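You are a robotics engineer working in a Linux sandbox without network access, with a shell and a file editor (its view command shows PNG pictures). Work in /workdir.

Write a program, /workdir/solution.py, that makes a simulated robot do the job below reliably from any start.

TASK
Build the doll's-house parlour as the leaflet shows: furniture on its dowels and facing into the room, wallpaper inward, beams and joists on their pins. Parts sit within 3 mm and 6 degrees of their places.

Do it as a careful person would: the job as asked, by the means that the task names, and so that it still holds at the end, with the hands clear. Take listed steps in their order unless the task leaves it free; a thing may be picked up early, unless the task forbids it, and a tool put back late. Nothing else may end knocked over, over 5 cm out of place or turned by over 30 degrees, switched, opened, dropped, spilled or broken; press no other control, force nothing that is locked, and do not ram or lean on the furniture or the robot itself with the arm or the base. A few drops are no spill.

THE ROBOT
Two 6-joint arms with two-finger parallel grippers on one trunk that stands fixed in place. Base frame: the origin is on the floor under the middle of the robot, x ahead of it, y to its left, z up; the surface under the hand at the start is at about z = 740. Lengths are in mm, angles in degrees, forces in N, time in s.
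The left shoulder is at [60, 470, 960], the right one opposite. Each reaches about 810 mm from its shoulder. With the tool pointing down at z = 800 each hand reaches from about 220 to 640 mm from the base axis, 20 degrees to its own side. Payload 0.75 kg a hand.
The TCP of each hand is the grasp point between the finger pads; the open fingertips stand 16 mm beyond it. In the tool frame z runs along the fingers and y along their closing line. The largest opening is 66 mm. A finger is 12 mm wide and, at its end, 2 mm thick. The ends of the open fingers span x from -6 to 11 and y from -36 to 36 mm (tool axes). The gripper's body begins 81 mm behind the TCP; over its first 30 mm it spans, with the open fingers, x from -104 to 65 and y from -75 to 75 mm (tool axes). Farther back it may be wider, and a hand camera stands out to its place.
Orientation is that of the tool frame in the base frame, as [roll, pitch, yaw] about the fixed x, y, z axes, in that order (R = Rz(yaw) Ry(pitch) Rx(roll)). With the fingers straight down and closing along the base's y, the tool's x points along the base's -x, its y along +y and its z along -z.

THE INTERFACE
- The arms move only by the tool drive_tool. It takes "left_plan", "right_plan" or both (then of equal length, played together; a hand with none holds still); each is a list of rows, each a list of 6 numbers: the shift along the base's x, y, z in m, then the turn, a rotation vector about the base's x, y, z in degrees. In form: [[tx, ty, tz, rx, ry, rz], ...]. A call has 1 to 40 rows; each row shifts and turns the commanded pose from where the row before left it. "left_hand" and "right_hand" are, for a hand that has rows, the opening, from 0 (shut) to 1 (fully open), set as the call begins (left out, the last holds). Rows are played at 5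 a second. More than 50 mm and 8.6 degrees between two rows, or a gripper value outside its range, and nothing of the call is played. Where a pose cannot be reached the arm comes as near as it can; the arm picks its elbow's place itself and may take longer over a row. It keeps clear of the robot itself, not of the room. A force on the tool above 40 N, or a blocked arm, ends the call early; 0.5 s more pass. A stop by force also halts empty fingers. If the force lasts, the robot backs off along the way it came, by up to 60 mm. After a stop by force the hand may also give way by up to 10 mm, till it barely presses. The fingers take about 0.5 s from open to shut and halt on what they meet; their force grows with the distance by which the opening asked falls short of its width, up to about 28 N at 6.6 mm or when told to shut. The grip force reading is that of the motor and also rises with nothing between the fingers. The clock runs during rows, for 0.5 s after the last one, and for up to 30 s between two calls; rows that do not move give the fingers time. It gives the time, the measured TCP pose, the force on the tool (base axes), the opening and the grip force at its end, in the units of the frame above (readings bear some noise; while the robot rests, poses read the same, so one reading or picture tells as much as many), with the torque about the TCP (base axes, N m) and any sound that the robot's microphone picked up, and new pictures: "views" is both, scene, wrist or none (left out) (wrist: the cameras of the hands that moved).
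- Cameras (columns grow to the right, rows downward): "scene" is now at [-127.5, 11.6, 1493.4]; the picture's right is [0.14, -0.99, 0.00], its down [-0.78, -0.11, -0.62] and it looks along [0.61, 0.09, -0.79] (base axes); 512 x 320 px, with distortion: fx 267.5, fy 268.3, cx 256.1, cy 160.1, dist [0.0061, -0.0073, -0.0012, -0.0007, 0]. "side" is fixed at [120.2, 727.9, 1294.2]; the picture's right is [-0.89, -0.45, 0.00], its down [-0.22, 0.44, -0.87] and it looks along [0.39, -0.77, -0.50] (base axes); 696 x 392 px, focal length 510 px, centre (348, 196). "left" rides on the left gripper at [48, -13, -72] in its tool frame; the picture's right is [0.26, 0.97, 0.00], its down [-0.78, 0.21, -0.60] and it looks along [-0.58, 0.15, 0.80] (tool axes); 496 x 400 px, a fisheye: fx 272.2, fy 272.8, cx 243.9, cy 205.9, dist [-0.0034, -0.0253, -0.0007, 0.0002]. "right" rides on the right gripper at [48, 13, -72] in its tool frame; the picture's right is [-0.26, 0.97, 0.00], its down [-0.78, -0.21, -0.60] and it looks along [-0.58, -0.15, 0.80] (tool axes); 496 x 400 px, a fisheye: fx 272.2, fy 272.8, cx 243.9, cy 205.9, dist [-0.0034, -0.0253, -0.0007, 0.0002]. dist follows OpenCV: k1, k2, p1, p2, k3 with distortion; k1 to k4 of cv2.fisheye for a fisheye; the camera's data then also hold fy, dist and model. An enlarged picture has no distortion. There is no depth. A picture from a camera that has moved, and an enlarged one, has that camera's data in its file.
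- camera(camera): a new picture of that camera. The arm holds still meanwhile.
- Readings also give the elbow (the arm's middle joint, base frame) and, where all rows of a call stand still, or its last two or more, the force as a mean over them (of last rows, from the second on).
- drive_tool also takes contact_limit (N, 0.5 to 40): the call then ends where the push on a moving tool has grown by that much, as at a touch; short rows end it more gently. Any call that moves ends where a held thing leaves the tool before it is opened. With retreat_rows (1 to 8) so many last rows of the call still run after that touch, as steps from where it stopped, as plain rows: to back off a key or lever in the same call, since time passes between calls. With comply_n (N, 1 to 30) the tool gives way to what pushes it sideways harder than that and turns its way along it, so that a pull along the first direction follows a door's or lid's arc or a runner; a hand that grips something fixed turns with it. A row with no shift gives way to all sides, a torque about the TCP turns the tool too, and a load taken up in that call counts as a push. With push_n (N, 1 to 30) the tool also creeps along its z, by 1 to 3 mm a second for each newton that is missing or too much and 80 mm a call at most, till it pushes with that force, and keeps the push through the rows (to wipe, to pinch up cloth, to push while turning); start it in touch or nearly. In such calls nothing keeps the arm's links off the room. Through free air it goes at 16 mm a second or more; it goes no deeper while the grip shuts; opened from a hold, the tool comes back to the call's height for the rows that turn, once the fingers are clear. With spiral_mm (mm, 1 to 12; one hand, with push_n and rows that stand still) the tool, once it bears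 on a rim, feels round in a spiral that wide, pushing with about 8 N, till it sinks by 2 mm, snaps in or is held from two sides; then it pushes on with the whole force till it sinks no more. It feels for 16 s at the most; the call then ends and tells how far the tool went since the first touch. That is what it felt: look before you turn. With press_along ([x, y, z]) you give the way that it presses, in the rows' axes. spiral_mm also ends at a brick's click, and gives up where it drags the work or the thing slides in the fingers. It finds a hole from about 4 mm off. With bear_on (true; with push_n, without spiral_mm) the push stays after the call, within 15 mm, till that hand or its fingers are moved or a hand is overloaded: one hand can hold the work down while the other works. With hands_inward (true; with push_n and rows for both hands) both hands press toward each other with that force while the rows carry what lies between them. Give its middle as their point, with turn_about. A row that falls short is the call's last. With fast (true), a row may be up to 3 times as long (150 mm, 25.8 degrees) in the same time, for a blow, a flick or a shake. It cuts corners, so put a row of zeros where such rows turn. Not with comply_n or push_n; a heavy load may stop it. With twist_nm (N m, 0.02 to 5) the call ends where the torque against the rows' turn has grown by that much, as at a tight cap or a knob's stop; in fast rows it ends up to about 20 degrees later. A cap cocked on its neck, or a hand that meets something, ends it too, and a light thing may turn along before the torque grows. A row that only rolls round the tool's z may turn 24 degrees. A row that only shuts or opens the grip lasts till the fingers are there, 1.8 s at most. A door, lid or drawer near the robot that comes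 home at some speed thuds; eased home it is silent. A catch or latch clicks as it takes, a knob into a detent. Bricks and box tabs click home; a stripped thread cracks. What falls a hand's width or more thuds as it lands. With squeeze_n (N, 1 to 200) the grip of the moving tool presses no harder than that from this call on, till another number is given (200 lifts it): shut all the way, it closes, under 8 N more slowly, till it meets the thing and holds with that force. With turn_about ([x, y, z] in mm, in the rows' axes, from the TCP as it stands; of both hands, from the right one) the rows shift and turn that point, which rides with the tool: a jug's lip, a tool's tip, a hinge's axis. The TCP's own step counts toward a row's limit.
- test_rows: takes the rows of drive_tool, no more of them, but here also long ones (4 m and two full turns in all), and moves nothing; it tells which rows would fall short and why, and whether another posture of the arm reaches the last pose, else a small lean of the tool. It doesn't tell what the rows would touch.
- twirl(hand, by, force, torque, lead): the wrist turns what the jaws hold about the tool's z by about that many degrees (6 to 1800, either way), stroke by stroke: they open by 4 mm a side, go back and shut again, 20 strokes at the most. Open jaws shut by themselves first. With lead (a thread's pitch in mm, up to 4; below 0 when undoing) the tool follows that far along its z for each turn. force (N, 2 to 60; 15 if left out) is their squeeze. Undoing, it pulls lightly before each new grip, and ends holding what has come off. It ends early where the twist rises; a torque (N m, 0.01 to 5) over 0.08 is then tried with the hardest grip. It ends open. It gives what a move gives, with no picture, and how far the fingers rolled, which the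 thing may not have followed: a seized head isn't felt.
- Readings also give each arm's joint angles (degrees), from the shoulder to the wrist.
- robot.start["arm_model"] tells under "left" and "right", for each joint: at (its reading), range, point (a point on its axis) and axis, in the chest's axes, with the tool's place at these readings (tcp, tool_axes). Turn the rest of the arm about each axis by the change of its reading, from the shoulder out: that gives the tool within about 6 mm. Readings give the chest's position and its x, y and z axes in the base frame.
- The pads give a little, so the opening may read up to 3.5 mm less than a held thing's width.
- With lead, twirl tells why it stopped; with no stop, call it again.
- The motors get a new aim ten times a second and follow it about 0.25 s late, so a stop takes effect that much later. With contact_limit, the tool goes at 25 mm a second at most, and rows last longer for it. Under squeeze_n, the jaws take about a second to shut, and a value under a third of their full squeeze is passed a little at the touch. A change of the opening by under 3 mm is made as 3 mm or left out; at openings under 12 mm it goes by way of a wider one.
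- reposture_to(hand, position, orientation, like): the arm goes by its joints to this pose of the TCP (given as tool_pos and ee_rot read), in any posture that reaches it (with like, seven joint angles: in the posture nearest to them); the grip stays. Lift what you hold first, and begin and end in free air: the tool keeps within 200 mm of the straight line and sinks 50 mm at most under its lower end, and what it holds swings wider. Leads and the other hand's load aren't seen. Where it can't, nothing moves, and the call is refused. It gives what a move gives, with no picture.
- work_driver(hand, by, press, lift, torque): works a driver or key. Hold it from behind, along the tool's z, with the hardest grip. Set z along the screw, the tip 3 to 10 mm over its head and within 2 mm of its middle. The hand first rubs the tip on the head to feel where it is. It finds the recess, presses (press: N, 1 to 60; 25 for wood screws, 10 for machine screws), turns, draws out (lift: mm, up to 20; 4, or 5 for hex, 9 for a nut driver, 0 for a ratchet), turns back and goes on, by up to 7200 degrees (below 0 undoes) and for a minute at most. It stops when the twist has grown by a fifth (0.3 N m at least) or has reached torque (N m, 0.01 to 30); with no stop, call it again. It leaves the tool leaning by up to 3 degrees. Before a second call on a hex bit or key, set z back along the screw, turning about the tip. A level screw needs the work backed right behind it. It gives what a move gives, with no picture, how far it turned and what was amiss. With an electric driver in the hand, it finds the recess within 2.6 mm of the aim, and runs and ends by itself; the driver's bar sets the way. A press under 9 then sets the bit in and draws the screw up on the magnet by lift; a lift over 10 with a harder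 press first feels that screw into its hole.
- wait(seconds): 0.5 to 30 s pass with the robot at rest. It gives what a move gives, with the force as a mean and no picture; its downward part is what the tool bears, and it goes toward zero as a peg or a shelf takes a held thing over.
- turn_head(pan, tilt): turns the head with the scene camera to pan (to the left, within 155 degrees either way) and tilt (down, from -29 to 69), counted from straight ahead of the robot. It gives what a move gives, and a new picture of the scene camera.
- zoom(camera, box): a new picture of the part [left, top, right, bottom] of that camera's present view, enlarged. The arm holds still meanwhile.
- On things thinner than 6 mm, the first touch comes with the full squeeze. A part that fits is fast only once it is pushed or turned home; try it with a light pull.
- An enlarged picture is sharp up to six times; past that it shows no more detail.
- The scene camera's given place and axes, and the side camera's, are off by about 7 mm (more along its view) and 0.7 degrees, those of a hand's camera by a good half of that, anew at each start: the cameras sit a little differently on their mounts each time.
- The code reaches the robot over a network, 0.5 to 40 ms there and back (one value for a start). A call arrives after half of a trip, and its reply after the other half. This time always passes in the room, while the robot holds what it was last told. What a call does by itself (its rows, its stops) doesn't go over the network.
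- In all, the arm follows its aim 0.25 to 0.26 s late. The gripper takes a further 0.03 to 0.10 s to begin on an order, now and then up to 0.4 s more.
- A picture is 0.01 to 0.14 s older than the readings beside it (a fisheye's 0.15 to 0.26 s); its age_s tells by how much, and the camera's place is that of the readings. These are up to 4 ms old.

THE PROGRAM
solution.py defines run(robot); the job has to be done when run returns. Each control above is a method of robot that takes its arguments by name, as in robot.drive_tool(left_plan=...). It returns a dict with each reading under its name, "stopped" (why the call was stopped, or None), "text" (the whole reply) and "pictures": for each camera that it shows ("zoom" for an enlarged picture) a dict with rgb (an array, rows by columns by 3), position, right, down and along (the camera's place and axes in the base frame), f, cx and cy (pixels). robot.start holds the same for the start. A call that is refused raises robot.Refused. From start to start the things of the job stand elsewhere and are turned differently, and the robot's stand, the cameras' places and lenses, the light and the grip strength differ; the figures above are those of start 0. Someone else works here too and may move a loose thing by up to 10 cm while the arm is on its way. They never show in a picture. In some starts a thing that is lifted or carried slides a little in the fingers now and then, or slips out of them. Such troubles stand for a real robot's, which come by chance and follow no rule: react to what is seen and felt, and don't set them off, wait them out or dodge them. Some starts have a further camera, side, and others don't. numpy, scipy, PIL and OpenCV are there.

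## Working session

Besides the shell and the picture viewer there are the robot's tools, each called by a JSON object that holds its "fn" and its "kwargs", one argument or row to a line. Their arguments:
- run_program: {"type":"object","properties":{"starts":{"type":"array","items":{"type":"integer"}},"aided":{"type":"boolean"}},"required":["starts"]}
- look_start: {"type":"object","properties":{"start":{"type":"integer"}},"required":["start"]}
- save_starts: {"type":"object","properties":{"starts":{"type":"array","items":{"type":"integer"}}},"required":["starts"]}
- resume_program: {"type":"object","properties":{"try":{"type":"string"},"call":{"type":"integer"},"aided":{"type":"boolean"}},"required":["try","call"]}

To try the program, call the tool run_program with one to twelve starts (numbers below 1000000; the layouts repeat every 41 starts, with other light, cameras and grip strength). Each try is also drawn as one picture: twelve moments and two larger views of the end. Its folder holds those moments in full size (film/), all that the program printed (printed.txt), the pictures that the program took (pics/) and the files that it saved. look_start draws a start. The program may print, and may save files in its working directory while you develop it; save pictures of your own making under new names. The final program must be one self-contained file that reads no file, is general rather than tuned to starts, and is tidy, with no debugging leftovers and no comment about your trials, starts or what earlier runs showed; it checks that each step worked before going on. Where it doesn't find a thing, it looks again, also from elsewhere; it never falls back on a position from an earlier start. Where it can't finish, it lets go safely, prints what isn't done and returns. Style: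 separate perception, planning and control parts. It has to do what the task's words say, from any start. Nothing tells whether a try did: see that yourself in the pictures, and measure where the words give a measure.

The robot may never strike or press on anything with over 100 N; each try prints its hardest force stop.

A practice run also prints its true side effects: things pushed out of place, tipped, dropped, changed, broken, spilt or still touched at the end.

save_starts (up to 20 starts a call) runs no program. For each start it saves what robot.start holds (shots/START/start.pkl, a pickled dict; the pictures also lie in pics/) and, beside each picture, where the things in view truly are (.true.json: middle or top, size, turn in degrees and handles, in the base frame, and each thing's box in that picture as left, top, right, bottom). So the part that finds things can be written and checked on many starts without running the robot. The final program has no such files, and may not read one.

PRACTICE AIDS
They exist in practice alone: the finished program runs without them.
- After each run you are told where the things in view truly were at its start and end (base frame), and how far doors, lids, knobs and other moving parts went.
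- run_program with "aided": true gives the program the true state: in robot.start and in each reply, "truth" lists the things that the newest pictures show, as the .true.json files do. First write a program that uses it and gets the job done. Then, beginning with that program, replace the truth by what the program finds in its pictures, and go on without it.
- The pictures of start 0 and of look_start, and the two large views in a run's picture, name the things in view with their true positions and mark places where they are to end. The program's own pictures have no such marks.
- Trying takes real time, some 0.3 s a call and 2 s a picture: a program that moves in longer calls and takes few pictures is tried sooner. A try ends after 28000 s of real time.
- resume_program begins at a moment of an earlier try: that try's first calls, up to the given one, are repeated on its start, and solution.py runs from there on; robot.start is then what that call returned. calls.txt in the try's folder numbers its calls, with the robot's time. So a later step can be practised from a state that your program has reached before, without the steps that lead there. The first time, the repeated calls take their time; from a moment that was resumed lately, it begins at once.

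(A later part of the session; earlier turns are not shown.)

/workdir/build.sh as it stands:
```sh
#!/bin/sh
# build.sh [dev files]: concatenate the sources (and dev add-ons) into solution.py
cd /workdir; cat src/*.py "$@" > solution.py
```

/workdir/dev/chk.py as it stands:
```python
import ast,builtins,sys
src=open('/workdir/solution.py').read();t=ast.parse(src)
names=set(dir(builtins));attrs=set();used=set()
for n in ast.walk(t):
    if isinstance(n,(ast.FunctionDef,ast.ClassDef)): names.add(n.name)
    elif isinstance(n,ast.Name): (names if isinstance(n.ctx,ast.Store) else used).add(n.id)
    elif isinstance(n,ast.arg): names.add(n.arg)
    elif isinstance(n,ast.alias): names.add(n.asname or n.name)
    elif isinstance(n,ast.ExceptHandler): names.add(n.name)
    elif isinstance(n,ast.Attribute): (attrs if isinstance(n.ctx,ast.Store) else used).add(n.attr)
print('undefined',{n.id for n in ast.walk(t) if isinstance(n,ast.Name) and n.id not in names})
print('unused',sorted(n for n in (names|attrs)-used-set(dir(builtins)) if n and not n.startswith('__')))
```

{"fn": "run_program", "kwargs": {
  "starts": [246,247,248,249,250,251,252,253,254,255],
  "aided": true
}}

```text
start 246: the program ran to its end; ended at 1538 s after 756 calls; force stops 0; side effects: rb joist0 on the floor; picture: runs/049_start246/film.png
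truly, at the start (base frame, mm): model fireplace middle [436.0, -81.0, 776.0], turned 46.0 degrees; model dresser middle [442.0, -399.0, 779.0], turned 26.0 degrees; model longcase clock middle [468.0, -332.0, 792.0], turned -90.0 degrees; round model table middle [380.0, -183.0, 766.0], turned -89.0 degrees; model armchair middle [444.0, -211.0, 772.0], turned -165.0 degrees; slotted corner post middle [415.0, 370.0, 819.0], turned -90.0 degrees; slotted corner post middle [415.0, 318.0, 819.0], turned -90.0 degrees; slotted corner post middle [415.0, 266.0, 819.0], turned -90.0 degrees; slotted corner post middle [415.0, 214.0, 819.0], turned -90.0 degrees; long wall panel middle [656.0, 292.0, 804.0], turned -90.0 degrees; window wall panel middle [587.0, 292.0, 804.0], turned -90.0 degrees; door wall panel middle [513.0, 292.0, 804.0], turned -90.0 degrees; long ceiling beam middle [662.0, -255.0, 767.0], turned -90.0 degrees; pale ceiling joist middle [566.0, -256.0, 762.0], turned -90.0 degrees; long ceiling beam middle [614.0, -255.0, 767.0], turned -90.0 degrees; pale ceiling joist middle [524.0, -255.0, 762.0], turned -90.0 degrees
truly, at the end (base frame, mm): model fireplace middle [355.0, -78.0, 776.0], turned 45.0 degrees; model dresser middle [442.0, -399.0, 779.0], turned 26.0 degrees; model longcase clock middle [386.0, -331.0, 792.0], turned -90.0 degrees; round model table middle [296.0, -183.0, 766.0], turned -87.0 degrees; model armchair middle [362.0, -210.0, 772.0], turned -165.0 degrees; slotted corner post middle [543.0, -79.0, 823.0], turned -90.0 degrees; slotted corner post middle [413.0, 120.0, 823.0], turned -179.0 degrees; slotted corner post middle [413.0, -80.0, 823.0], turned 90.0 degrees; slotted corner post middle [543.0, 121.0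, 823.0], turned 90.0 degrees; long wall panel middle [542.0, 21.0, 822.0], turned -90.0 degrees; window wall panel middle [478.0, 120.0, 822.0], turned 0.0 degrees; door wall panel middle [478.0, -80.0, 822.0], turned -180.0 degrees; long ceiling beam middle [543.0, 21.0, 888.0], turned -90.0 degrees; pale ceiling joist middle [111.0, -256.0, 4.0], turned 83.0 degrees; long ceiling beam middle [413.0, 21.0, 887.0], turned -90.0 degrees; pale ceiling joist middle [478.0, 56.0, 892.0], turned 180.0 degrees
At the post: dropped
At the long wall: the long wall lies otherwise than was thought
At the beam: dropped
At the beam: dropped
At the beam: there is no room to set the beam down
At the joist: dropped
At the joist: no clear way for the right hand
At the joist: no joist was found
At the joist: no joist was found
At the joist: no joist was found
At the joist: no joist was found
At the joist: no joist was found
At the joist: no joist was found
At the joist: no joist was found
At the joist: no joist was found
At the joist: no joist was found
At the joist: no joist was found
['joist'] c756 cpu 516 wall 2527

start 247: the program ran to its end; ended at 1213 s after 652 calls; force stops 0; side effects: none; picture: runs/049_start247/film.png
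truly, at the start (base frame, mm): model fireplace middle [386.0, -274.0, 776.0], turned -95.0 degrees; model dresser middle [468.0, -405.0, 789.0], turned -90.0 degrees; model longcase clock middle [468.0, -482.0, 792.0], turned -90.0 degrees; round model table middle [408.0, -345.0, 766.0], turned -90.0 degrees; model armchair middle [382.0, -415.0, 772.0], turned -179.0 degrees; slotted corner post middle [415.0, 220.0, 819.0], turned -90.0 degrees; slotted corner post middle [415.0, 168.0, 819.0], turned -90.0 degrees; slotted corner post middle [415.0, 116.0, 819.0], turned -90.0 degrees; slotted corner post middle [415.0, 64.0, 819.0], turned -90.0 degrees; long wall panel middle [656.0, 142.0, 804.0], turned -90.0 degrees; window wall panel middle [587.0, 142.0, 804.0], turned -90.0 degrees; door wall panel middle [513.0, 142.0, 804.0], turned -90.0 degrees; long ceiling beam middle [662.0, -405.0, 767.0], turned -90.0 degrees; pale ceiling joist middle [566.0, -406.0, 762.0], turned -90.0 degrees; long ceiling beam middle [613.0, -429.0, 767.0], turned 91.0 degrees; pale ceiling joist middle [523.0, -405.0, 762.0], turned -90.0 degrees
truly, at the end (base frame, mm): model fireplace middle [303.0, -274.0, 776.0], turned -95.0 degrees; model dresser middle [386.0, -405.0, 789.0], turned -90.0 degrees; model longcase clock middle [386.0, -482.0, 792.0], turned -90.0 degrees; round model table middle [326.0, -345.0, 766.0], turned -90.0 degrees; model armchair middle [299.0, -415.0, 772.0], turned -179.0 degrees; slotted corner post middle [412.0, -30.0, 823.0], turned -90.0 degrees; slotted corner post middle [412.0, -230.0, 823.0], turned -180.0 degrees; slotted corner post middle [543.0, -230.0, 823.0], turned -90.0 degrees; slotted corner post middle [542.0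, -30.0, 823.0], turned 180.0 degrees; long wall panel middle [541.0, -131.0, 822.0], turned -90.0 degrees; window wall panel middle [477.0, -30.0, 822.0], turned 0.0 degrees; door wall panel middle [477.0, -231.0, 822.0], turned 180.0 degrees; long ceiling beam middle [542.0, -130.0, 888.0], turned -90.0 degrees; pale ceiling joist middle [478.0, -166.0, 892.0], turned 0.0 degrees; long ceiling beam middle [412.0, -131.0, 887.0], turned 90.0 degrees; pale ceiling joist middle [477.0, -95.0, 892.0], turned -180.0 degrees
At the post: dropped
At the beam: dropped
At the beam: dropped
At the joist: dropped
At the joist: the fingers missed the joist
[] c652 cpu 266 wall 2057

start 248: the program ran to its end; ended at 1051 s after 589 calls; force stops 0; side effects: none; picture: runs/049_start248/film.png
truly, at the start (base frame, mm): model fireplace middle [585.0, -152.0, 776.0], turned -24.0 degrees; model dresser middle [304.0, -490.0, 749.0], turned -179.0 degrees; model longcase clock middle [368.0, -382.0, 792.0], turned -90.0 degrees; round model table middle [339.0, -206.0, 766.0], turned 51.0 degrees; model armchair middle [396.0, -453.0, 762.0], turned 161.0 degrees; slotted corner post middle [315.0, 320.0, 819.0], turned -90.0 degrees; slotted corner post middle [315.0, 268.0, 819.0], turned -90.0 degrees; slotted corner post middle [315.0, 216.0, 819.0], turned -90.0 degrees; slotted corner post middle [315.0, 164.0, 819.0], turned -90.0 degrees; long wall panel middle [556.0, 242.0, 804.0], turned -90.0 degrees; window wall panel middle [487.0, 242.0, 804.0], turned -90.0 degrees; door wall panel middle [413.0, 242.0, 804.0], turned -90.0 degrees; long ceiling beam middle [562.0, -305.0, 767.0], turned -90.0 degrees; pale ceiling joist middle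 [466.0, -306.0, 762.0], turned -90.0 degrees; long ceiling beam middle [514.0, -305.0, 767.0], turned -90.0 degrees; pale ceiling joist middle [423.0, -305.0, 762.0], turned -90.0 degrees
truly, at the end (base frame, mm): model fireplace middle [585.0, -152.0, 776.0], turned -24.0 degrees; model dresser middle [304.0, -490.0, 749.0], turned -179.0 degrees; model longcase clock middle [368.0, -382.0, 792.0], turned -90.0 degrees; round model table middle [339.0, -206.0, 766.0], turned 51.0 degrees; model armchair middle [396.0, -453.0, 762.0], turned 161.0 degrees; slotted corner post middle [394.0, 71.0, 823.0], turned -90.0 degrees; slotted corner post middle [394.0, -129.0, 823.0], turned -90.0 degrees; slotted corner post middle [525.0, -129.0, 823.0], turned -180.0 degrees; slotted corner post middle [524.0, 71.0, 823.0], turned 180.0 degrees; long wall panel middle [524.0, -30.0, 822.0], turned -90.0 degrees; window wall panel middle [459.0, 71.0, 822.0], turned 0.0 degrees; door wall panel middle [459.0, -129.0, 822.0], turned 180.0 degrees; long ceiling beam middle [394.0, -30.0, 887.0], turned -90.0 degrees; pale ceiling joist middle [459.0, 7.0, 892.0], turned -180.0 degrees; long ceiling beam middle [524.0, -29.0, 887.0], turned -90.0 degrees; pale ceiling joist middle [459.0, -65.0, 892.0], turned 0.0 degrees
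At the post: dropped
At the beam: dropped
At the beam: dropped
At the joist: dropped
[] c589 cpu 235 wall 1731

start 249: the program ran to its end; ended at 1023 s after 556 calls; force stops 0; side effects: none; picture: runs/049_start249/film.png
truly, at the start (base frame, mm): model fireplace middle [310.0, -231.0, 776.0], turned 38.0 degrees; model dresser middle [426.0, -526.0, 789.0], turned -2.0 degrees; model longcase clock middle [368.0, -482.0, 792.0], turned -90.0 degrees; round model table middle [280.0, -145.0, 766.0], turned -117.0 degrees; model armchair middle [342.0, -546.0, 768.0], turned -108.0 degrees; slotted corner post middle [315.0, 220.0, 819.0], turned -90.0 degrees; slotted corner post middle [315.0, 168.0, 819.0], turned -90.0 degrees; slotted corner post middle [315.0, 116.0, 819.0], turned -90.0 degrees; slotted corner post middle [315.0, 64.0, 819.0], turned -90.0 degrees; long wall panel middle [556.0, 142.0, 804.0], turned -90.0 degrees; window wall panel middle [487.0, 142.0, 804.0], turned -90.0 degrees; door wall panel middle [413.0, 142.0, 804.0], turned -90.0 degrees; long ceiling beam middle [562.0, -405.0, 767.0], turned -90.0 degrees; pale ceiling joist middle [466.0, -406.0, 762.0], turned -90.0 degrees; long ceiling beam middle [514.0, -405.0, 767.0], turned -90.0 degrees; pale ceiling joist middle [423.0, -405.0, 762.0], turned -90.0 degrees
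truly, at the end (base frame, mm): model fireplace middle [310.0, -231.0, 776.0], turned 38.0 degrees; model dresser middle [426.0, -526.0, 789.0], turned -2.0 degrees; model longcase clock middle [368.0, -482.0, 792.0], turned -90.0 degrees; round model table middle [280.0, -145.0, 766.0], turned -117.0 degrees; model armchair middle [342.0, -547.0, 767.0], turned -107.0 degrees; slotted corner post middle [394.0, -30.0, 823.0], turned -90.0 degrees; slotted corner post middle [394.0, -230.0, 823.0], turned -90.0 degrees; slotted corner post middle [524.0, -230.0, 823.0], turned -90.0 degrees; slotted corner post middle [524.0, -30.0, 823.0], turned 180.0 degrees; long wall panel middle [523.0, -130.0, 822.0], turned -90.0 degrees; window wall panel middle [458.0, -30.0, 822.0], turned 0.0 degrees; door wall panel middle [459.0, -230.0, 822.0], turned 180.0 degrees; long ceiling beam middle [524.0, -130.0, 888.0], turned 90.0 degrees; pale ceiling joist middle [459.0, -167.0, 892.0], turned 0.0 degrees; long ceiling beam middle [394.0, -130.0, 887.0], turned -90.0 degrees; pale ceiling joist middle [459.0, -94.0, 892.0], turned 180.0 degrees
At the post: dropped
At the beam: dropped
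At the beam: dropped
At the joist: dropped
[] c556 cpu 214 wall 1733

start 250: the program ran to its end; ended at 1111 s after 620 calls; force stops 0; side effects: none; picture: runs/049_start250/film.png
truly, at the start (base frame, mm): model fireplace middle [381.0, -15.0, 776.0], turned -85.0 degrees; model dresser middle [477.0, -230.0, 789.0], turned -84.0 degrees; model longcase clock middle [468.0, -332.0, 792.0], turned -90.0 degrees; round model table middle [409.0, -112.0, 766.0], turned 142.0 degrees; model armchair middle [471.0, -411.0, 762.0], turned 62.0 degrees; slotted corner post middle [415.0, 370.0, 819.0], turned -90.0 degrees; slotted corner post middle [415.0, 318.0, 819.0], turned -90.0 degrees; slotted corner post middle [415.0, 266.0, 819.0], turned -90.0 degrees; slotted corner post middle [415.0, 214.0, 819.0], turned -90.0 degrees; long wall panel middle [656.0, 292.0, 804.0], turned -90.0 degrees; window wall panel middle [587.0, 292.0, 804.0], turned -90.0 degrees; door wall panel middle [513.0, 292.0, 804.0], turned -90.0 degrees; long ceiling beam middle [662.0, -255.0, 767.0], turned -90.0 degrees; pale ceiling joist middle [566.0, -256.0, 762.0], turned -90.0 degrees; long ceiling beam middle [614.0, -255.0, 767.0], turned -90.0 degrees; pale ceiling joist middle [523.0, -255.0, 762.0], turned -90.0 degrees
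truly, at the end (base frame, mm): model fireplace middle [298.0, -15.0, 776.0], turned -85.0 degrees; model dresser middle [394.0, -229.0, 789.0], turned -84.0 degrees; model longcase clock middle [385.0, -332.0, 792.0], turned -90.0 degrees; round model table middle [326.0, -112.0, 766.0], turned 142.0 degrees; model armchair middle [471.0, -411.0, 762.0], turned 62.0 degrees; slotted corner post middle [411.0, 121.0, 823.0], turned -90.0 degrees; slotted corner post middle [411.0, -79.0, 823.0], turned 90.0 degrees; slotted corner post middle [541.0, -79.0, 823.0], turned 90.0 degrees; slotted corner post middle [541.0, 121.0, 823.0], turned 90.0 degrees; long wall panel middle [540.0, 20.0, 822.0], turned -90.0 degrees; window wall panel middle [476.0, 121.0, 822.0], turned 0.0 degrees; door wall panel middle [475.0, -79.0, 822.0], turned -180.0 degrees; long ceiling beam middle [541.0, 21.0, 887.0], turned -90.0 degrees; pale ceiling joist middle [476.0, -15.0, 892.0], turned 180.0 degrees; long ceiling beam middle [411.0, 21.0, 887.0], turned -90.0 degrees; pale ceiling joist middle [476.0, 56.0, 892.0], turned 180.0 degrees
At the post: dropped
At the beam: dropped
At the beam: dropped
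At the beam: there is no room to set the beam down
At the joist: dropped
[] c620 cpu 224 wall 1877

start 251: the program ran to its end; ended at 1179 s after 675 calls; force stops 0; side effects: none; picture: runs/049_start251/film.png
truly, at the start (base frame, mm): model fireplace middle [411.0, -155.0, 776.0], turned -151.0 degrees; model dresser middle [434.0, -245.0, 789.0], turned -35.0 degrees; model longcase clock middle [468.0, -332.0, 792.0], turned -90.0 degrees; round model table middle [409.0, -80.0, 766.0], turned 75.0 degrees; model armchair middle [437.0, -406.0, 762.0], turned -32.0 degrees; slotted corner post middle [415.0, 370.0, 819.0], turned -90.0 degrees; slotted corner post middle [415.0, 318.0, 819.0], turned -90.0 degrees; slotted corner post middle [415.0, 266.0, 819.0], turned -90.0 degrees; slotted corner post middle [415.0, 214.0, 819.0], turned -90.0 degrees; long wall panel middle [656.0, 292.0, 804.0], turned -90.0 degrees; window wall panel middle [587.0, 292.0, 804.0], turned -90.0 degrees; door wall panel middle [513.0, 292.0, 804.0], turned -90.0 degrees; long ceiling beam middle [662.0, -255.0, 767.0], turned -90.0 degrees; pale ceiling joist middle [566.0, -256.0, 762.0], turned -90.0 degrees; long ceiling beam middle [614.0, -255.0, 767.0], turned -90.0 degrees; pale ceiling joist middle [523.0, -255.0, 762.0], turned -90.0 degrees
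truly, at the end (base frame, mm): model fireplace middle [327.0, -155.0, 776.0], turned -151.0 degrees; model dresser middle [350.0, -245.0, 789.0], turned -35.0 degrees; model longcase clock middle [383.0, -332.0, 792.0], turned -90.0 degrees; round model table middle [325.0, -80.0, 766.0], turned 75.0 degrees; model armchair middle [437.0, -406.0, 762.0], turned -32.0 degrees; slotted corner post middle [541.0, -80.0, 823.0], turned -90.0 degrees; slotted corner post middle [412.0, 121.0, 823.0], turned -91.0 degrees; slotted corner post middle [410.0, -80.0, 823.0], turned 89.0 degrees; slotted corner post middle [542.0, 120.0, 823.0], turned 90.0 degrees; long wall panel middle [541.0, 20.0, 822.0], turned -90.0 degrees; window wall panel middle [477.0, 120.0, 822.0], turned 0.0 degrees; door wall panel middle [475.0, -80.0, 822.0], turned 180.0 degrees; long ceiling beam middle [411.0, 20.0, 887.0], turned -90.0 degrees; pale ceiling joist middle [476.0, -16.0, 893.0], turned 180.0 degrees; long ceiling beam middle [542.0, 20.0, 888.0], turned -90.0 degrees; pale ceiling joist middle [477.0, 56.0, 893.0], turned 0.0 degrees
At the post: dropped
At the long wall: the long wall has been moved
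At the beam: dropped
At the beam: dropped
At the joist: dropped
[] c675 cpu 216 wall 2016

start 252: the program ran to its end; ended at 1371 s after 726 calls; force stops 0; side effects: none; picture: runs/049_start252/film.png
truly, at the start (base frame, mm): model fireplace middle [413.0, -266.0, 776.0], turned -144.0 degrees; model dresser middle [392.0, -396.0, 789.0], turned -21.0 degrees; model longcase clock middle [468.0, -432.0, 792.0], turned -90.0 degrees; round model table middle [378.0, -194.0, 766.0], turned -168.0 degrees; model armchair middle [397.0, -447.0, 772.0], turned 104.0 degrees; slotted corner post middle [415.0, 270.0, 819.0], turned -90.0 degrees; slotted corner post middle [415.0, 218.0, 819.0], turned -90.0 degrees; slotted corner post middle [415.0, 166.0, 819.0], turned -90.0 degrees; slotted corner post middle [415.0, 114.0, 819.0], turned -90.0 degrees; long wall panel middle [656.0, 192.0, 804.0], turned -90.0 degrees; window wall panel middle [587.0, 192.0, 804.0], turned -90.0 degrees; door wall panel middle [513.0, 192.0, 804.0], turned -90.0 degrees; long ceiling beam middle [662.0, -355.0, 767.0], turned -90.0 degrees; pale ceiling joist middle [566.0, -356.0, 762.0], turned -90.0 degrees; long ceiling beam middle [614.0, -355.0, 767.0], turned -90.0 degrees; pale ceiling joist middle [523.0, -355.0, 762.0], turned -90.0 degrees
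truly, at the end (base frame, mm): model fireplace middle [331.0, -266.0, 776.0], turned -144.0 degrees; model dresser middle [310.0, -396.0, 789.0], turned -20.0 degrees; model longcase clock middle [385.0, -432.0, 792.0], turned -90.0 degrees; round model table middle [296.0, -194.0, 766.0], turned -168.0 degrees; model armchair middle [314.0, -447.0, 772.0], turned 104.0 degrees; slotted corner post middle [543.0, 20.0, 823.0], turned 0.0 degrees; slotted corner post middle [412.0, 21.0, 823.0], turned -90.0 degrees; slotted corner post middle [411.0, -179.0, 823.0], turned -90.0 degrees; slotted corner post middle [542.0, -180.0, 823.0], turned -90.0 degrees; long wall panel middle [542.0, -81.0, 822.0], turned -90.0 degrees; window wall panel middle [477.0, 20.0, 822.0], turned 0.0 degrees; door wall panel middle [476.0, -180.0, 822.0], turned 180.0 degrees; long ceiling beam middle [412.0, -79.0, 887.0], turned -90.0 degrees; pale ceiling joist middle [476.0, -116.0, 892.0], turned 180.0 degrees; long ceiling beam middle [542.0, -80.0, 887.0], turned -90.0 degrees; pale ceiling joist middle [477.0, -44.0, 892.0], turned 180.0 degrees
At the post: dropped
At the beam: dropped
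At the beam: dropped
At the joist: dropped
At the joist: the joist does not show in the right hand
At the joist: stopped in row 7 (right hand): the held thing left the tool; the commanded pose is now the measured one
At the joist: the joist has shifted in the fingers
At the joist: the joist has shifted in the fingers
At the joist: the joist is not where it was
[] c726 cpu 304 wall 2314

start 253: the program ran to its end; ended at 1111 s after 611 calls; force stops 0; side effects: none; picture: runs/049_start253/film.png
truly, at the start (base frame, mm): model fireplace middle [436.0, -138.0, 776.0], turned -27.0 degrees; model dresser middle [477.0, -465.0, 779.0], turned 113.0 degrees; model longcase clock middle [518.0, -382.0, 792.0], turned -90.0 degrees; round model table middle [442.0, -33.0, 766.0], turned 109.0 degrees; model armchair middle [622.0, -420.0, 772.0], turned -112.0 degrees; slotted corner post middle [465.0, 320.0, 819.0], turned -90.0 degrees; slotted corner post middle [465.0, 268.0, 819.0], turned -90.0 degrees; slotted corner post middle [465.0, 216.0, 819.0], turned -90.0 degrees; slotted corner post middle [465.0, 164.0, 819.0], turned -90.0 degrees; long wall panel middle [706.0, 242.0, 804.0], turned -90.0 degrees; window wall panel middle [637.0, 242.0, 804.0], turned -90.0 degrees; door wall panel middle [563.0, 242.0, 804.0], turned -90.0 degrees; long ceiling beam middle [712.0, -305.0, 767.0], turned -90.0 degrees; pale ceiling joist middle [616.0, -306.0, 762.0], turned -90.0 degrees; long ceiling beam middle [664.0, -305.0, 767.0], turned -90.0 degrees; pale ceiling joist middle [574.0, -305.0, 762.0], turned -90.0 degrees
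truly, at the end (base frame, mm): model fireplace middle [353.0, -138.0, 776.0], turned -27.0 degrees; model dresser middle [477.0, -465.0, 779.0], turned 113.0 degrees; model longcase clock middle [435.0, -382.0, 792.0], turned -90.0 degrees; round model table middle [359.0, -33.0, 766.0], turned 109.0 degrees; model armchair middle [540.0, -420.0, 772.0], turned -111.0 degrees; slotted corner post middle [593.0, 70.0, 823.0], turned 0.0 degrees; slotted corner post middle [462.0, -130.0, 823.0], turned -90.0 degrees; slotted corner post middle [463.0, 70.0, 823.0], turned 90.0 degrees; slotted corner post middle [592.0, -130.0, 823.0], turned -90.0 degrees; long wall panel middle [592.0, -30.0, 822.0], turned -90.0 degrees; window wall panel middle [528.0, 70.0, 822.0], turned 0.0 degrees; door wall panel middle [527.0, -130.0, 822.0], turned 180.0 degrees; long ceiling beam middle [592.0, -30.0, 887.0], turned -90.0 degrees; pale ceiling joist middle [528.0, 6.0, 892.0], turned 0.0 degrees; long ceiling beam middle [462.0, -30.0, 887.0], turned -90.0 degrees; pale ceiling joist middle [527.0, -66.0, 892.0], turned 0.0 degrees
At the post: dropped
At the beam: dropped
At the beam: dropped
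At the joist: dropped
[] c611 cpu 230 wall 1954

start 254: the program ran to its end; ended at 1071 s after 593 calls; force stops 0; side effects: none; picture: runs/049_start254/film.png
truly, at the start (base frame, mm): model fireplace middle [309.0, -52.0, 776.0], turned -136.0 degrees; model dresser middle [304.0, -440.0, 763.0], turned -88.0 degrees; model longcase clock middle [368.0, -332.0, 792.0], turned -90.0 degrees; round model table middle [283.0, -196.0, 766.0], turned 45.0 degrees; model armchair middle [369.0, -410.0, 762.0], turned 131.0 degrees; slotted corner post middle [315.0, 370.0, 819.0], turned -90.0 degrees; slotted corner post middle [315.0, 318.0, 819.0], turned -90.0 degrees; slotted corner post middle [315.0, 266.0, 819.0], turned -90.0 degrees; slotted corner post middle [315.0, 214.0, 819.0], turned -90.0 degrees; long wall panel middle [556.0, 292.0, 804.0], turned -90.0 degrees; window wall panel middle [487.0, 292.0, 804.0], turned -90.0 degrees; door wall panel middle [413.0, 292.0, 804.0], turned -90.0 degrees; long ceiling beam middle [562.0, -255.0, 767.0], turned -90.0 degrees; pale ceiling joist middle [466.0, -256.0, 762.0], turned -90.0 degrees; long ceiling beam middle [514.0, -255.0, 767.0], turned -90.0 degrees; pale ceiling joist middle [423.0, -255.0, 762.0], turned -90.0 degrees
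truly, at the end (base frame, mm): model fireplace middle [309.0, -52.0, 776.0], turned -136.0 degrees; model dresser middle [304.0, -440.0, 763.0], turned -88.0 degrees; model longcase clock middle [368.0, -332.0, 792.0], turned -90.0 degrees; round model table middle [283.0, -196.0, 766.0], turned 45.0 degrees; model armchair middle [369.0, -410.0, 762.0], turned 131.0 degrees; slotted corner post middle [525.0, -80.0, 823.0], turned -90.0 degrees; slotted corner post middle [394.0, 120.0, 823.0], turned -90.0 degrees; slotted corner post middle [395.0, -80.0, 823.0], turned 90.0 degrees; slotted corner post middle [525.0, 120.0, 823.0], turned 90.0 degrees; long wall panel middle [524.0, 20.0, 822.0], turned -90.0 degrees; window wall panel middle [460.0, 120.0, 822.0], turned 0.0 degrees; door wall panel middle [459.0, -80.0, 822.0], turned -180.0 degrees; long ceiling beam middle [395.0, 20.0, 887.0], turned -90.0 degrees; pale ceiling joist middle [460.0, 56.0, 892.0], turned 0.0 degrees; long ceiling beam middle [524.0, 20.0, 887.0], turned -90.0 degrees; pale ceiling joist middle [460.0, -16.0, 892.0], turned -180.0 degrees
At the post: dropped
At the beam: dropped
At the beam: dropped
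At the beam: there is no room to set the beam down
At the joist: dropped
At the joist: no clear way for the right hand
[] c593 cpu 230 wall 1857

start 255: the program ran to its end; ended at 1761 s after 887 calls; force stops 0; side effects: none; picture: runs/049_start255/film.png
truly, at the start (base frame, mm): model fireplace middle [447.0, -24.0, 776.0], turned 117.0 degrees; model dresser middle [566.0, -363.0, 789.0], turned 154.0 degrees; model longcase clock middle [518.0, -332.0, 792.0], turned -90.0 degrees; round model table middle [461.0, -95.0, 766.0], turned -173.0 degrees; model armchair middle [551.0, -412.0, 762.0], turned 169.0 degrees; slotted corner post middle [465.0, 370.0, 819.0], turned -90.0 degrees; slotted corner post middle [465.0, 318.0, 819.0], turned -90.0 degrees; slotted corner post middle [465.0, 266.0, 819.0], turned -90.0 degrees; slotted corner post middle [465.0, 214.0, 819.0], turned -90.0 degrees; long wall panel middle [706.0, 292.0, 804.0], turned -90.0 degrees; window wall panel middle [637.0, 292.0, 804.0], turned -90.0 degrees; door wall panel middle [563.0, 292.0, 804.0], turned -90.0 degrees; long ceiling beam middle [712.0, -255.0, 767.0], turned -90.0 degrees; pale ceiling joist middle [616.0, -256.0, 762.0], turned -90.0 degrees; long ceiling beam middle [664.0, -255.0, 767.0], turned -90.0 degrees; pale ceiling joist middle [573.0, -255.0, 762.0], turned -90.0 degrees
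truly, at the end (base frame, mm): model fireplace middle [365.0, -24.0, 776.0], turned 118.0 degrees; model dresser middle [485.0, -363.0, 789.0], turned 155.0 degrees; model longcase clock middle [437.0, -332.0, 792.0], turned -90.0 degrees; round model table middle [379.0, -95.0, 766.0], turned -173.0 degrees; model armchair middle [551.0, -412.0, 762.0], turned 169.0 degrees; slotted corner post middle [464.0, -80.0, 823.0], turned -90.0 degrees; slotted corner post middle [463.0, 120.0, 823.0], turned 90.0 degrees; slotted corner post middle [594.0, -80.0, 823.0], turned 0.0 degrees; slotted corner post middle [593.0, 121.0, 823.0], turned -180.0 degrees; long wall panel middle [593.0, 21.0, 822.0], turned -90.0 degrees; window wall panel middle [529.0, 120.0, 822.0], turned 0.0 degrees; door wall panel middle [529.0, -80.0, 822.0], turned 180.0 degrees; long ceiling beam middle [594.0, 20.0, 888.0], turned -90.0 degrees; pale ceiling joist middle [518.0, 97.0, 895.0], turned 4.0 degrees; long ceiling beam middle [464.0, 20.0, 888.0], turned -90.0 degrees; pale ceiling joist middle [529.0, 56.0, 893.0], turned 0.0 degrees
At the post: dropped
At the beam: dropped
At the beam: dropped
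At the joist: dropped
At the joist: the joist does not go in
At the joist: there is no room to set the joist down
At the joist: no joist was found
At the joist: no joist was found
At the joist: no joist was found
At the joist: no joist was found
At the joist: no joist was found
At the joist: no joist was found
At the joist: no joist was found
At the joist: no joist was found
At the joist: no joist was found
At the joist: no joist was found
['joist'] c887 cpu 538 wall 2890
```

```bash
cd /workdir && ./build.sh; python3 dev/chk.py; wc solution.py; grep -n -i "truth\|open(\|import " solution.py | head -30
```

```text
undefined set()
unused ['_', '_reply']
  3213  19836 166565 solution.py
6:import contextlib
7:import copy
8:import itertools
10:import cv2
11:import numpy as np
12:from scipy.ndimage import gaussian_filter1d, maximum_filter1d
13:from scipy.spatial import ConvexHull
14:from scipy.spatial.transform import Rotation
```

```bash
cd /workdir && cp solution.py dev/solution_final_candidate_1.py && md5sum solution.py && grep -n "#" solution.py | head -80; tail -150 solution.py
```

```text
0b2010af90377c97ebf30e5789b0eaa7  solution.py
16:# ======================================================================================
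17:# Geometry
18:# ======================================================================================
191:# ======================================================================================
192:# Models. The kit frame has its origin under the middle of the parlour floor, on the mat,
193:# with x to the back of the room and y to its left. A part's own frame has x along its
194:# long side and its front towards -y, with the origin in the middle of its foot.
195:# ======================================================================================
375:# The arms. Joint angles q hold six values; all of these functions take stacks of them too.
447:# The middle of the pads, in the tool frame; how much wider than a part the fingers open, and how wide to scoop one up.
480:# ======================================================================================
481:# Perception: pictures, and fitting models to their edges
482:# ======================================================================================
1061:# ======================================================================================
1062:# Perception: finding parts wherever and however they lie
1063:# ======================================================================================
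1462:# What each slot of the racks and rails may hold, in the order in which the head sees them.
1469:# The parts of the kit, those first that are least easily taken for others.
1627:# ======================================================================================
1628:# Planning: clearance and paths
1629:# ======================================================================================
1780:# ======================================================================================
1781:# Planning: where the parts go, and how they can be held
1782:# ======================================================================================
1971:# ======================================================================================
1972:# Planning: which hand holds a part how, and where the hands meet and look from
1973:# ======================================================================================
1976:# Where the arms reach the back of the room at ease, and how far the mat can come before it catches on the bench's edge.
2362:# ======================================================================================
2363:# Control: one arm
2364:# ======================================================================================
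2370:# Besides troubles, a fit or a hull may fail on a picture or a pose that makes no sense.
2507:# ======================================================================================
2508:# Control: moves in the kit frame
2509:# ======================================================================================
2616:# ======================================================================================
2617:# Control: handling one part
2618:# ======================================================================================
2623:    # How a part may have slid in the fingers, as (angle, drop): the likely ways, and the others.
2915:# ======================================================================================
2916:# Control: sliding the mat
2917:# ======================================================================================
2987:# ======================================================================================
2988:# Control: the job as a whole
2989:# ======================================================================================
                self._seek_by_head()
                if part.name in self.finder.missing():
                    wall = Part(part.name, shifted(part.pose, (FLOOR_TOP + WALL_HEIGHT / 2 - part.middle[2]) * Z))
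                    self.world.parts.append(wall)
                    self.handler.survey(wall)

    def _take_stock(self):
        """Forget the parts that the head sees gone. Those that were set get a closer look first."""
        parts = [part for part in self.world.parts if not part.holder]
        bands = [[part for part in parts if np.clip(round(part.middle[1] / 280), -1, 1) == band] for band in (-1, 0, 1)]
        for group in filter(None, bands):
            for part in self.finder.gone(group, [self.eyes.from_head(np.vstack([p.corners for p in group]))]):
                if not part.place or self.handler.inspect(part).absent:
                    self.world.forget(part)
                elif not part.place.suits(part.pose, 1.3):
                    self.world.unseat(part)

    def _is_filled(self, place):
        """Whether a closer look shows that some part lies in a place after all."""
        for part in self.world.loose():
            if part.name == place.kind and place.suits(part.pose, 3):
                if self.handler.inspect(part).absent:
                    self.world.forget(part)
                elif place.takes(part):
                    return True
        return False

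    def _review(self):
        """See what the hands still hold, take them out of the way, and find what has gone astray."""
        self.eyes.follow_kit()
        dropped = [part for part in self.world.held() if not part.hold.gripping]
        for part in dropped:
            self.world.forget(part)
        for part in self.world.held():
            self.handler.lift_out(part)
        for hand in self.world.hands:
            if hand.pinching and not self.world.load(hand):
                self.mover.open_to(hand, hand.opening + 10)
        self.mover.make_way()
        self._find_walls(dropped)
        self._take_stock()
        self._seek_by_head()
        if self.finder.missing() != self.unfound:
            self._seek_by_hand()

    def _choose(self, place, step):
        """The best (part, plan) for a place, with an eye to a twin place that is still to be filled."""
        parts = ([part for part in self.world.parts if part.holder and part.name == place.kind]
                 or [part for part in self.world.loose() if part.name == place.kind])
        twins = [other for other in step if other is not place and other.kind == place.kind and not other.part]
        options = []
        for part in parts:
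            plan = self.planner.plan(part, place)
            if plan:
                paired = len(parts) == 2 == len(twins) + 1
                onward = self.planner.plan(parts[part is parts[0]], twins[0]) if paired else plan
                options.append((plan.cost + (onward.cost if onward else 40), part, plan))
        if not options:
            raise Trouble(f"no way to bring a {place.kind} to its place" if parts else f"no {place.kind} was found")
        return min(options, key=lambda option: option[0])[1:]

    def _fill(self, place, step, afresh):
        """One try at a place. A part in the hand is laid aside if it is the wrong one, or to begin afresh."""
        for part in self.world.held():
            if afresh or part.name != place.kind:
                self.handler.lay_aside(part)
                self._review()
        if afresh and place.kind in self.finder.missing():
            self._seek_by_hand()
        if not self._is_filled(place):
            part, plan = self._choose(place, step)
            self.handler.bring(part, place, plan)

    def _assemble(self, steps):
        """Fill the first open place, again and again, until a last look shows none. Returns whether it came to that."""
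        tries = {place: 0 for step in steps for place in step}
        while True:
            try:
                self._review()
            except MISHAPS as mishap:
                print(f"While looking round: {mishap}")
            place, step = next(((place, step) for step in steps for place in step if not place.part), (None, None))
            if place is None or tries[place] >= self.ATTEMPTS:
                return place is None
            tries[place] += 1
            try:
                self._fill(place, step, tries[place] % 3 == 0)
            except MISHAPS as mishap:
                print(f"At the {place.kind}: {mishap}")

    def _free_hands(self):
        for put_away in (self.handler.lay_aside, self.handler.set_down):
            for part in self.world.held():
                with contextlib.suppress(*MISHAPS):
                    put_away(part)

    def _slide(self, draw):
        self._free_hands()
        for attempt in range(0 if self.world.held() else 3):
            try:
                if attempt:
                    self._review()
                return self.slider.slide(draw)
            except MISHAPS as mishap:
                print(f"While sliding the mat: {mishap}")

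    def build(self, steps):
        """Furnish the room, raise the rest with the mat drawn near, and look it all over with the mat back home."""
        self._assemble(steps[:2])
        self._slide(self.planner.handy_draw())
        if self._assemble(steps):
            self._slide(0)
            self._assemble(steps)

    def withdraw(self):
        """Set down whatever is still held, leave the mat at home, and take the hands clear."""
        self._slide(0)
        with contextlib.suppress(*MISHAPS):
            self.mover.make_way()


def set_up(robot):
    """Move the arms out of the head's view, and find the kit."""
    link = Link(robot)
    hands = [Hand(link, name) for name in SIDES]
    link.listeners += [hand.read for hand in hands]
    for hand in hands:
        hand.swing_to(backward(hand.side, rest_pose(hand.side)))
    for pan, tilt in ((0, 46), (0, 54), (-20, 46), (20, 46), (0, 36)):
        view = View(link.call("turn_head", pan=pan, tilt=tilt)["pictures"]["scene"])
        kit = find_kit(view)
        if kit is not None:
            world = World(kit, hands)
            link.listeners.append(world.refresh)
            return Builder(world, Eyes(link, world, view))
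    raise Trouble("the kit was not found")


def run(robot):
    steps, builder = leaflet_steps(), None
    try:
        builder = set_up(robot)
        builder.prepare()
        builder.build(steps)
    except MISHAPS as mishap:
        print(f"Stopped: {mishap}")
    if builder:
        builder.withdraw()
    undone = [place.kind for step in steps for place in step if not place.part]
    print("Not in place: " + ", ".join(undone) if undone else "The parlour is built.")
```

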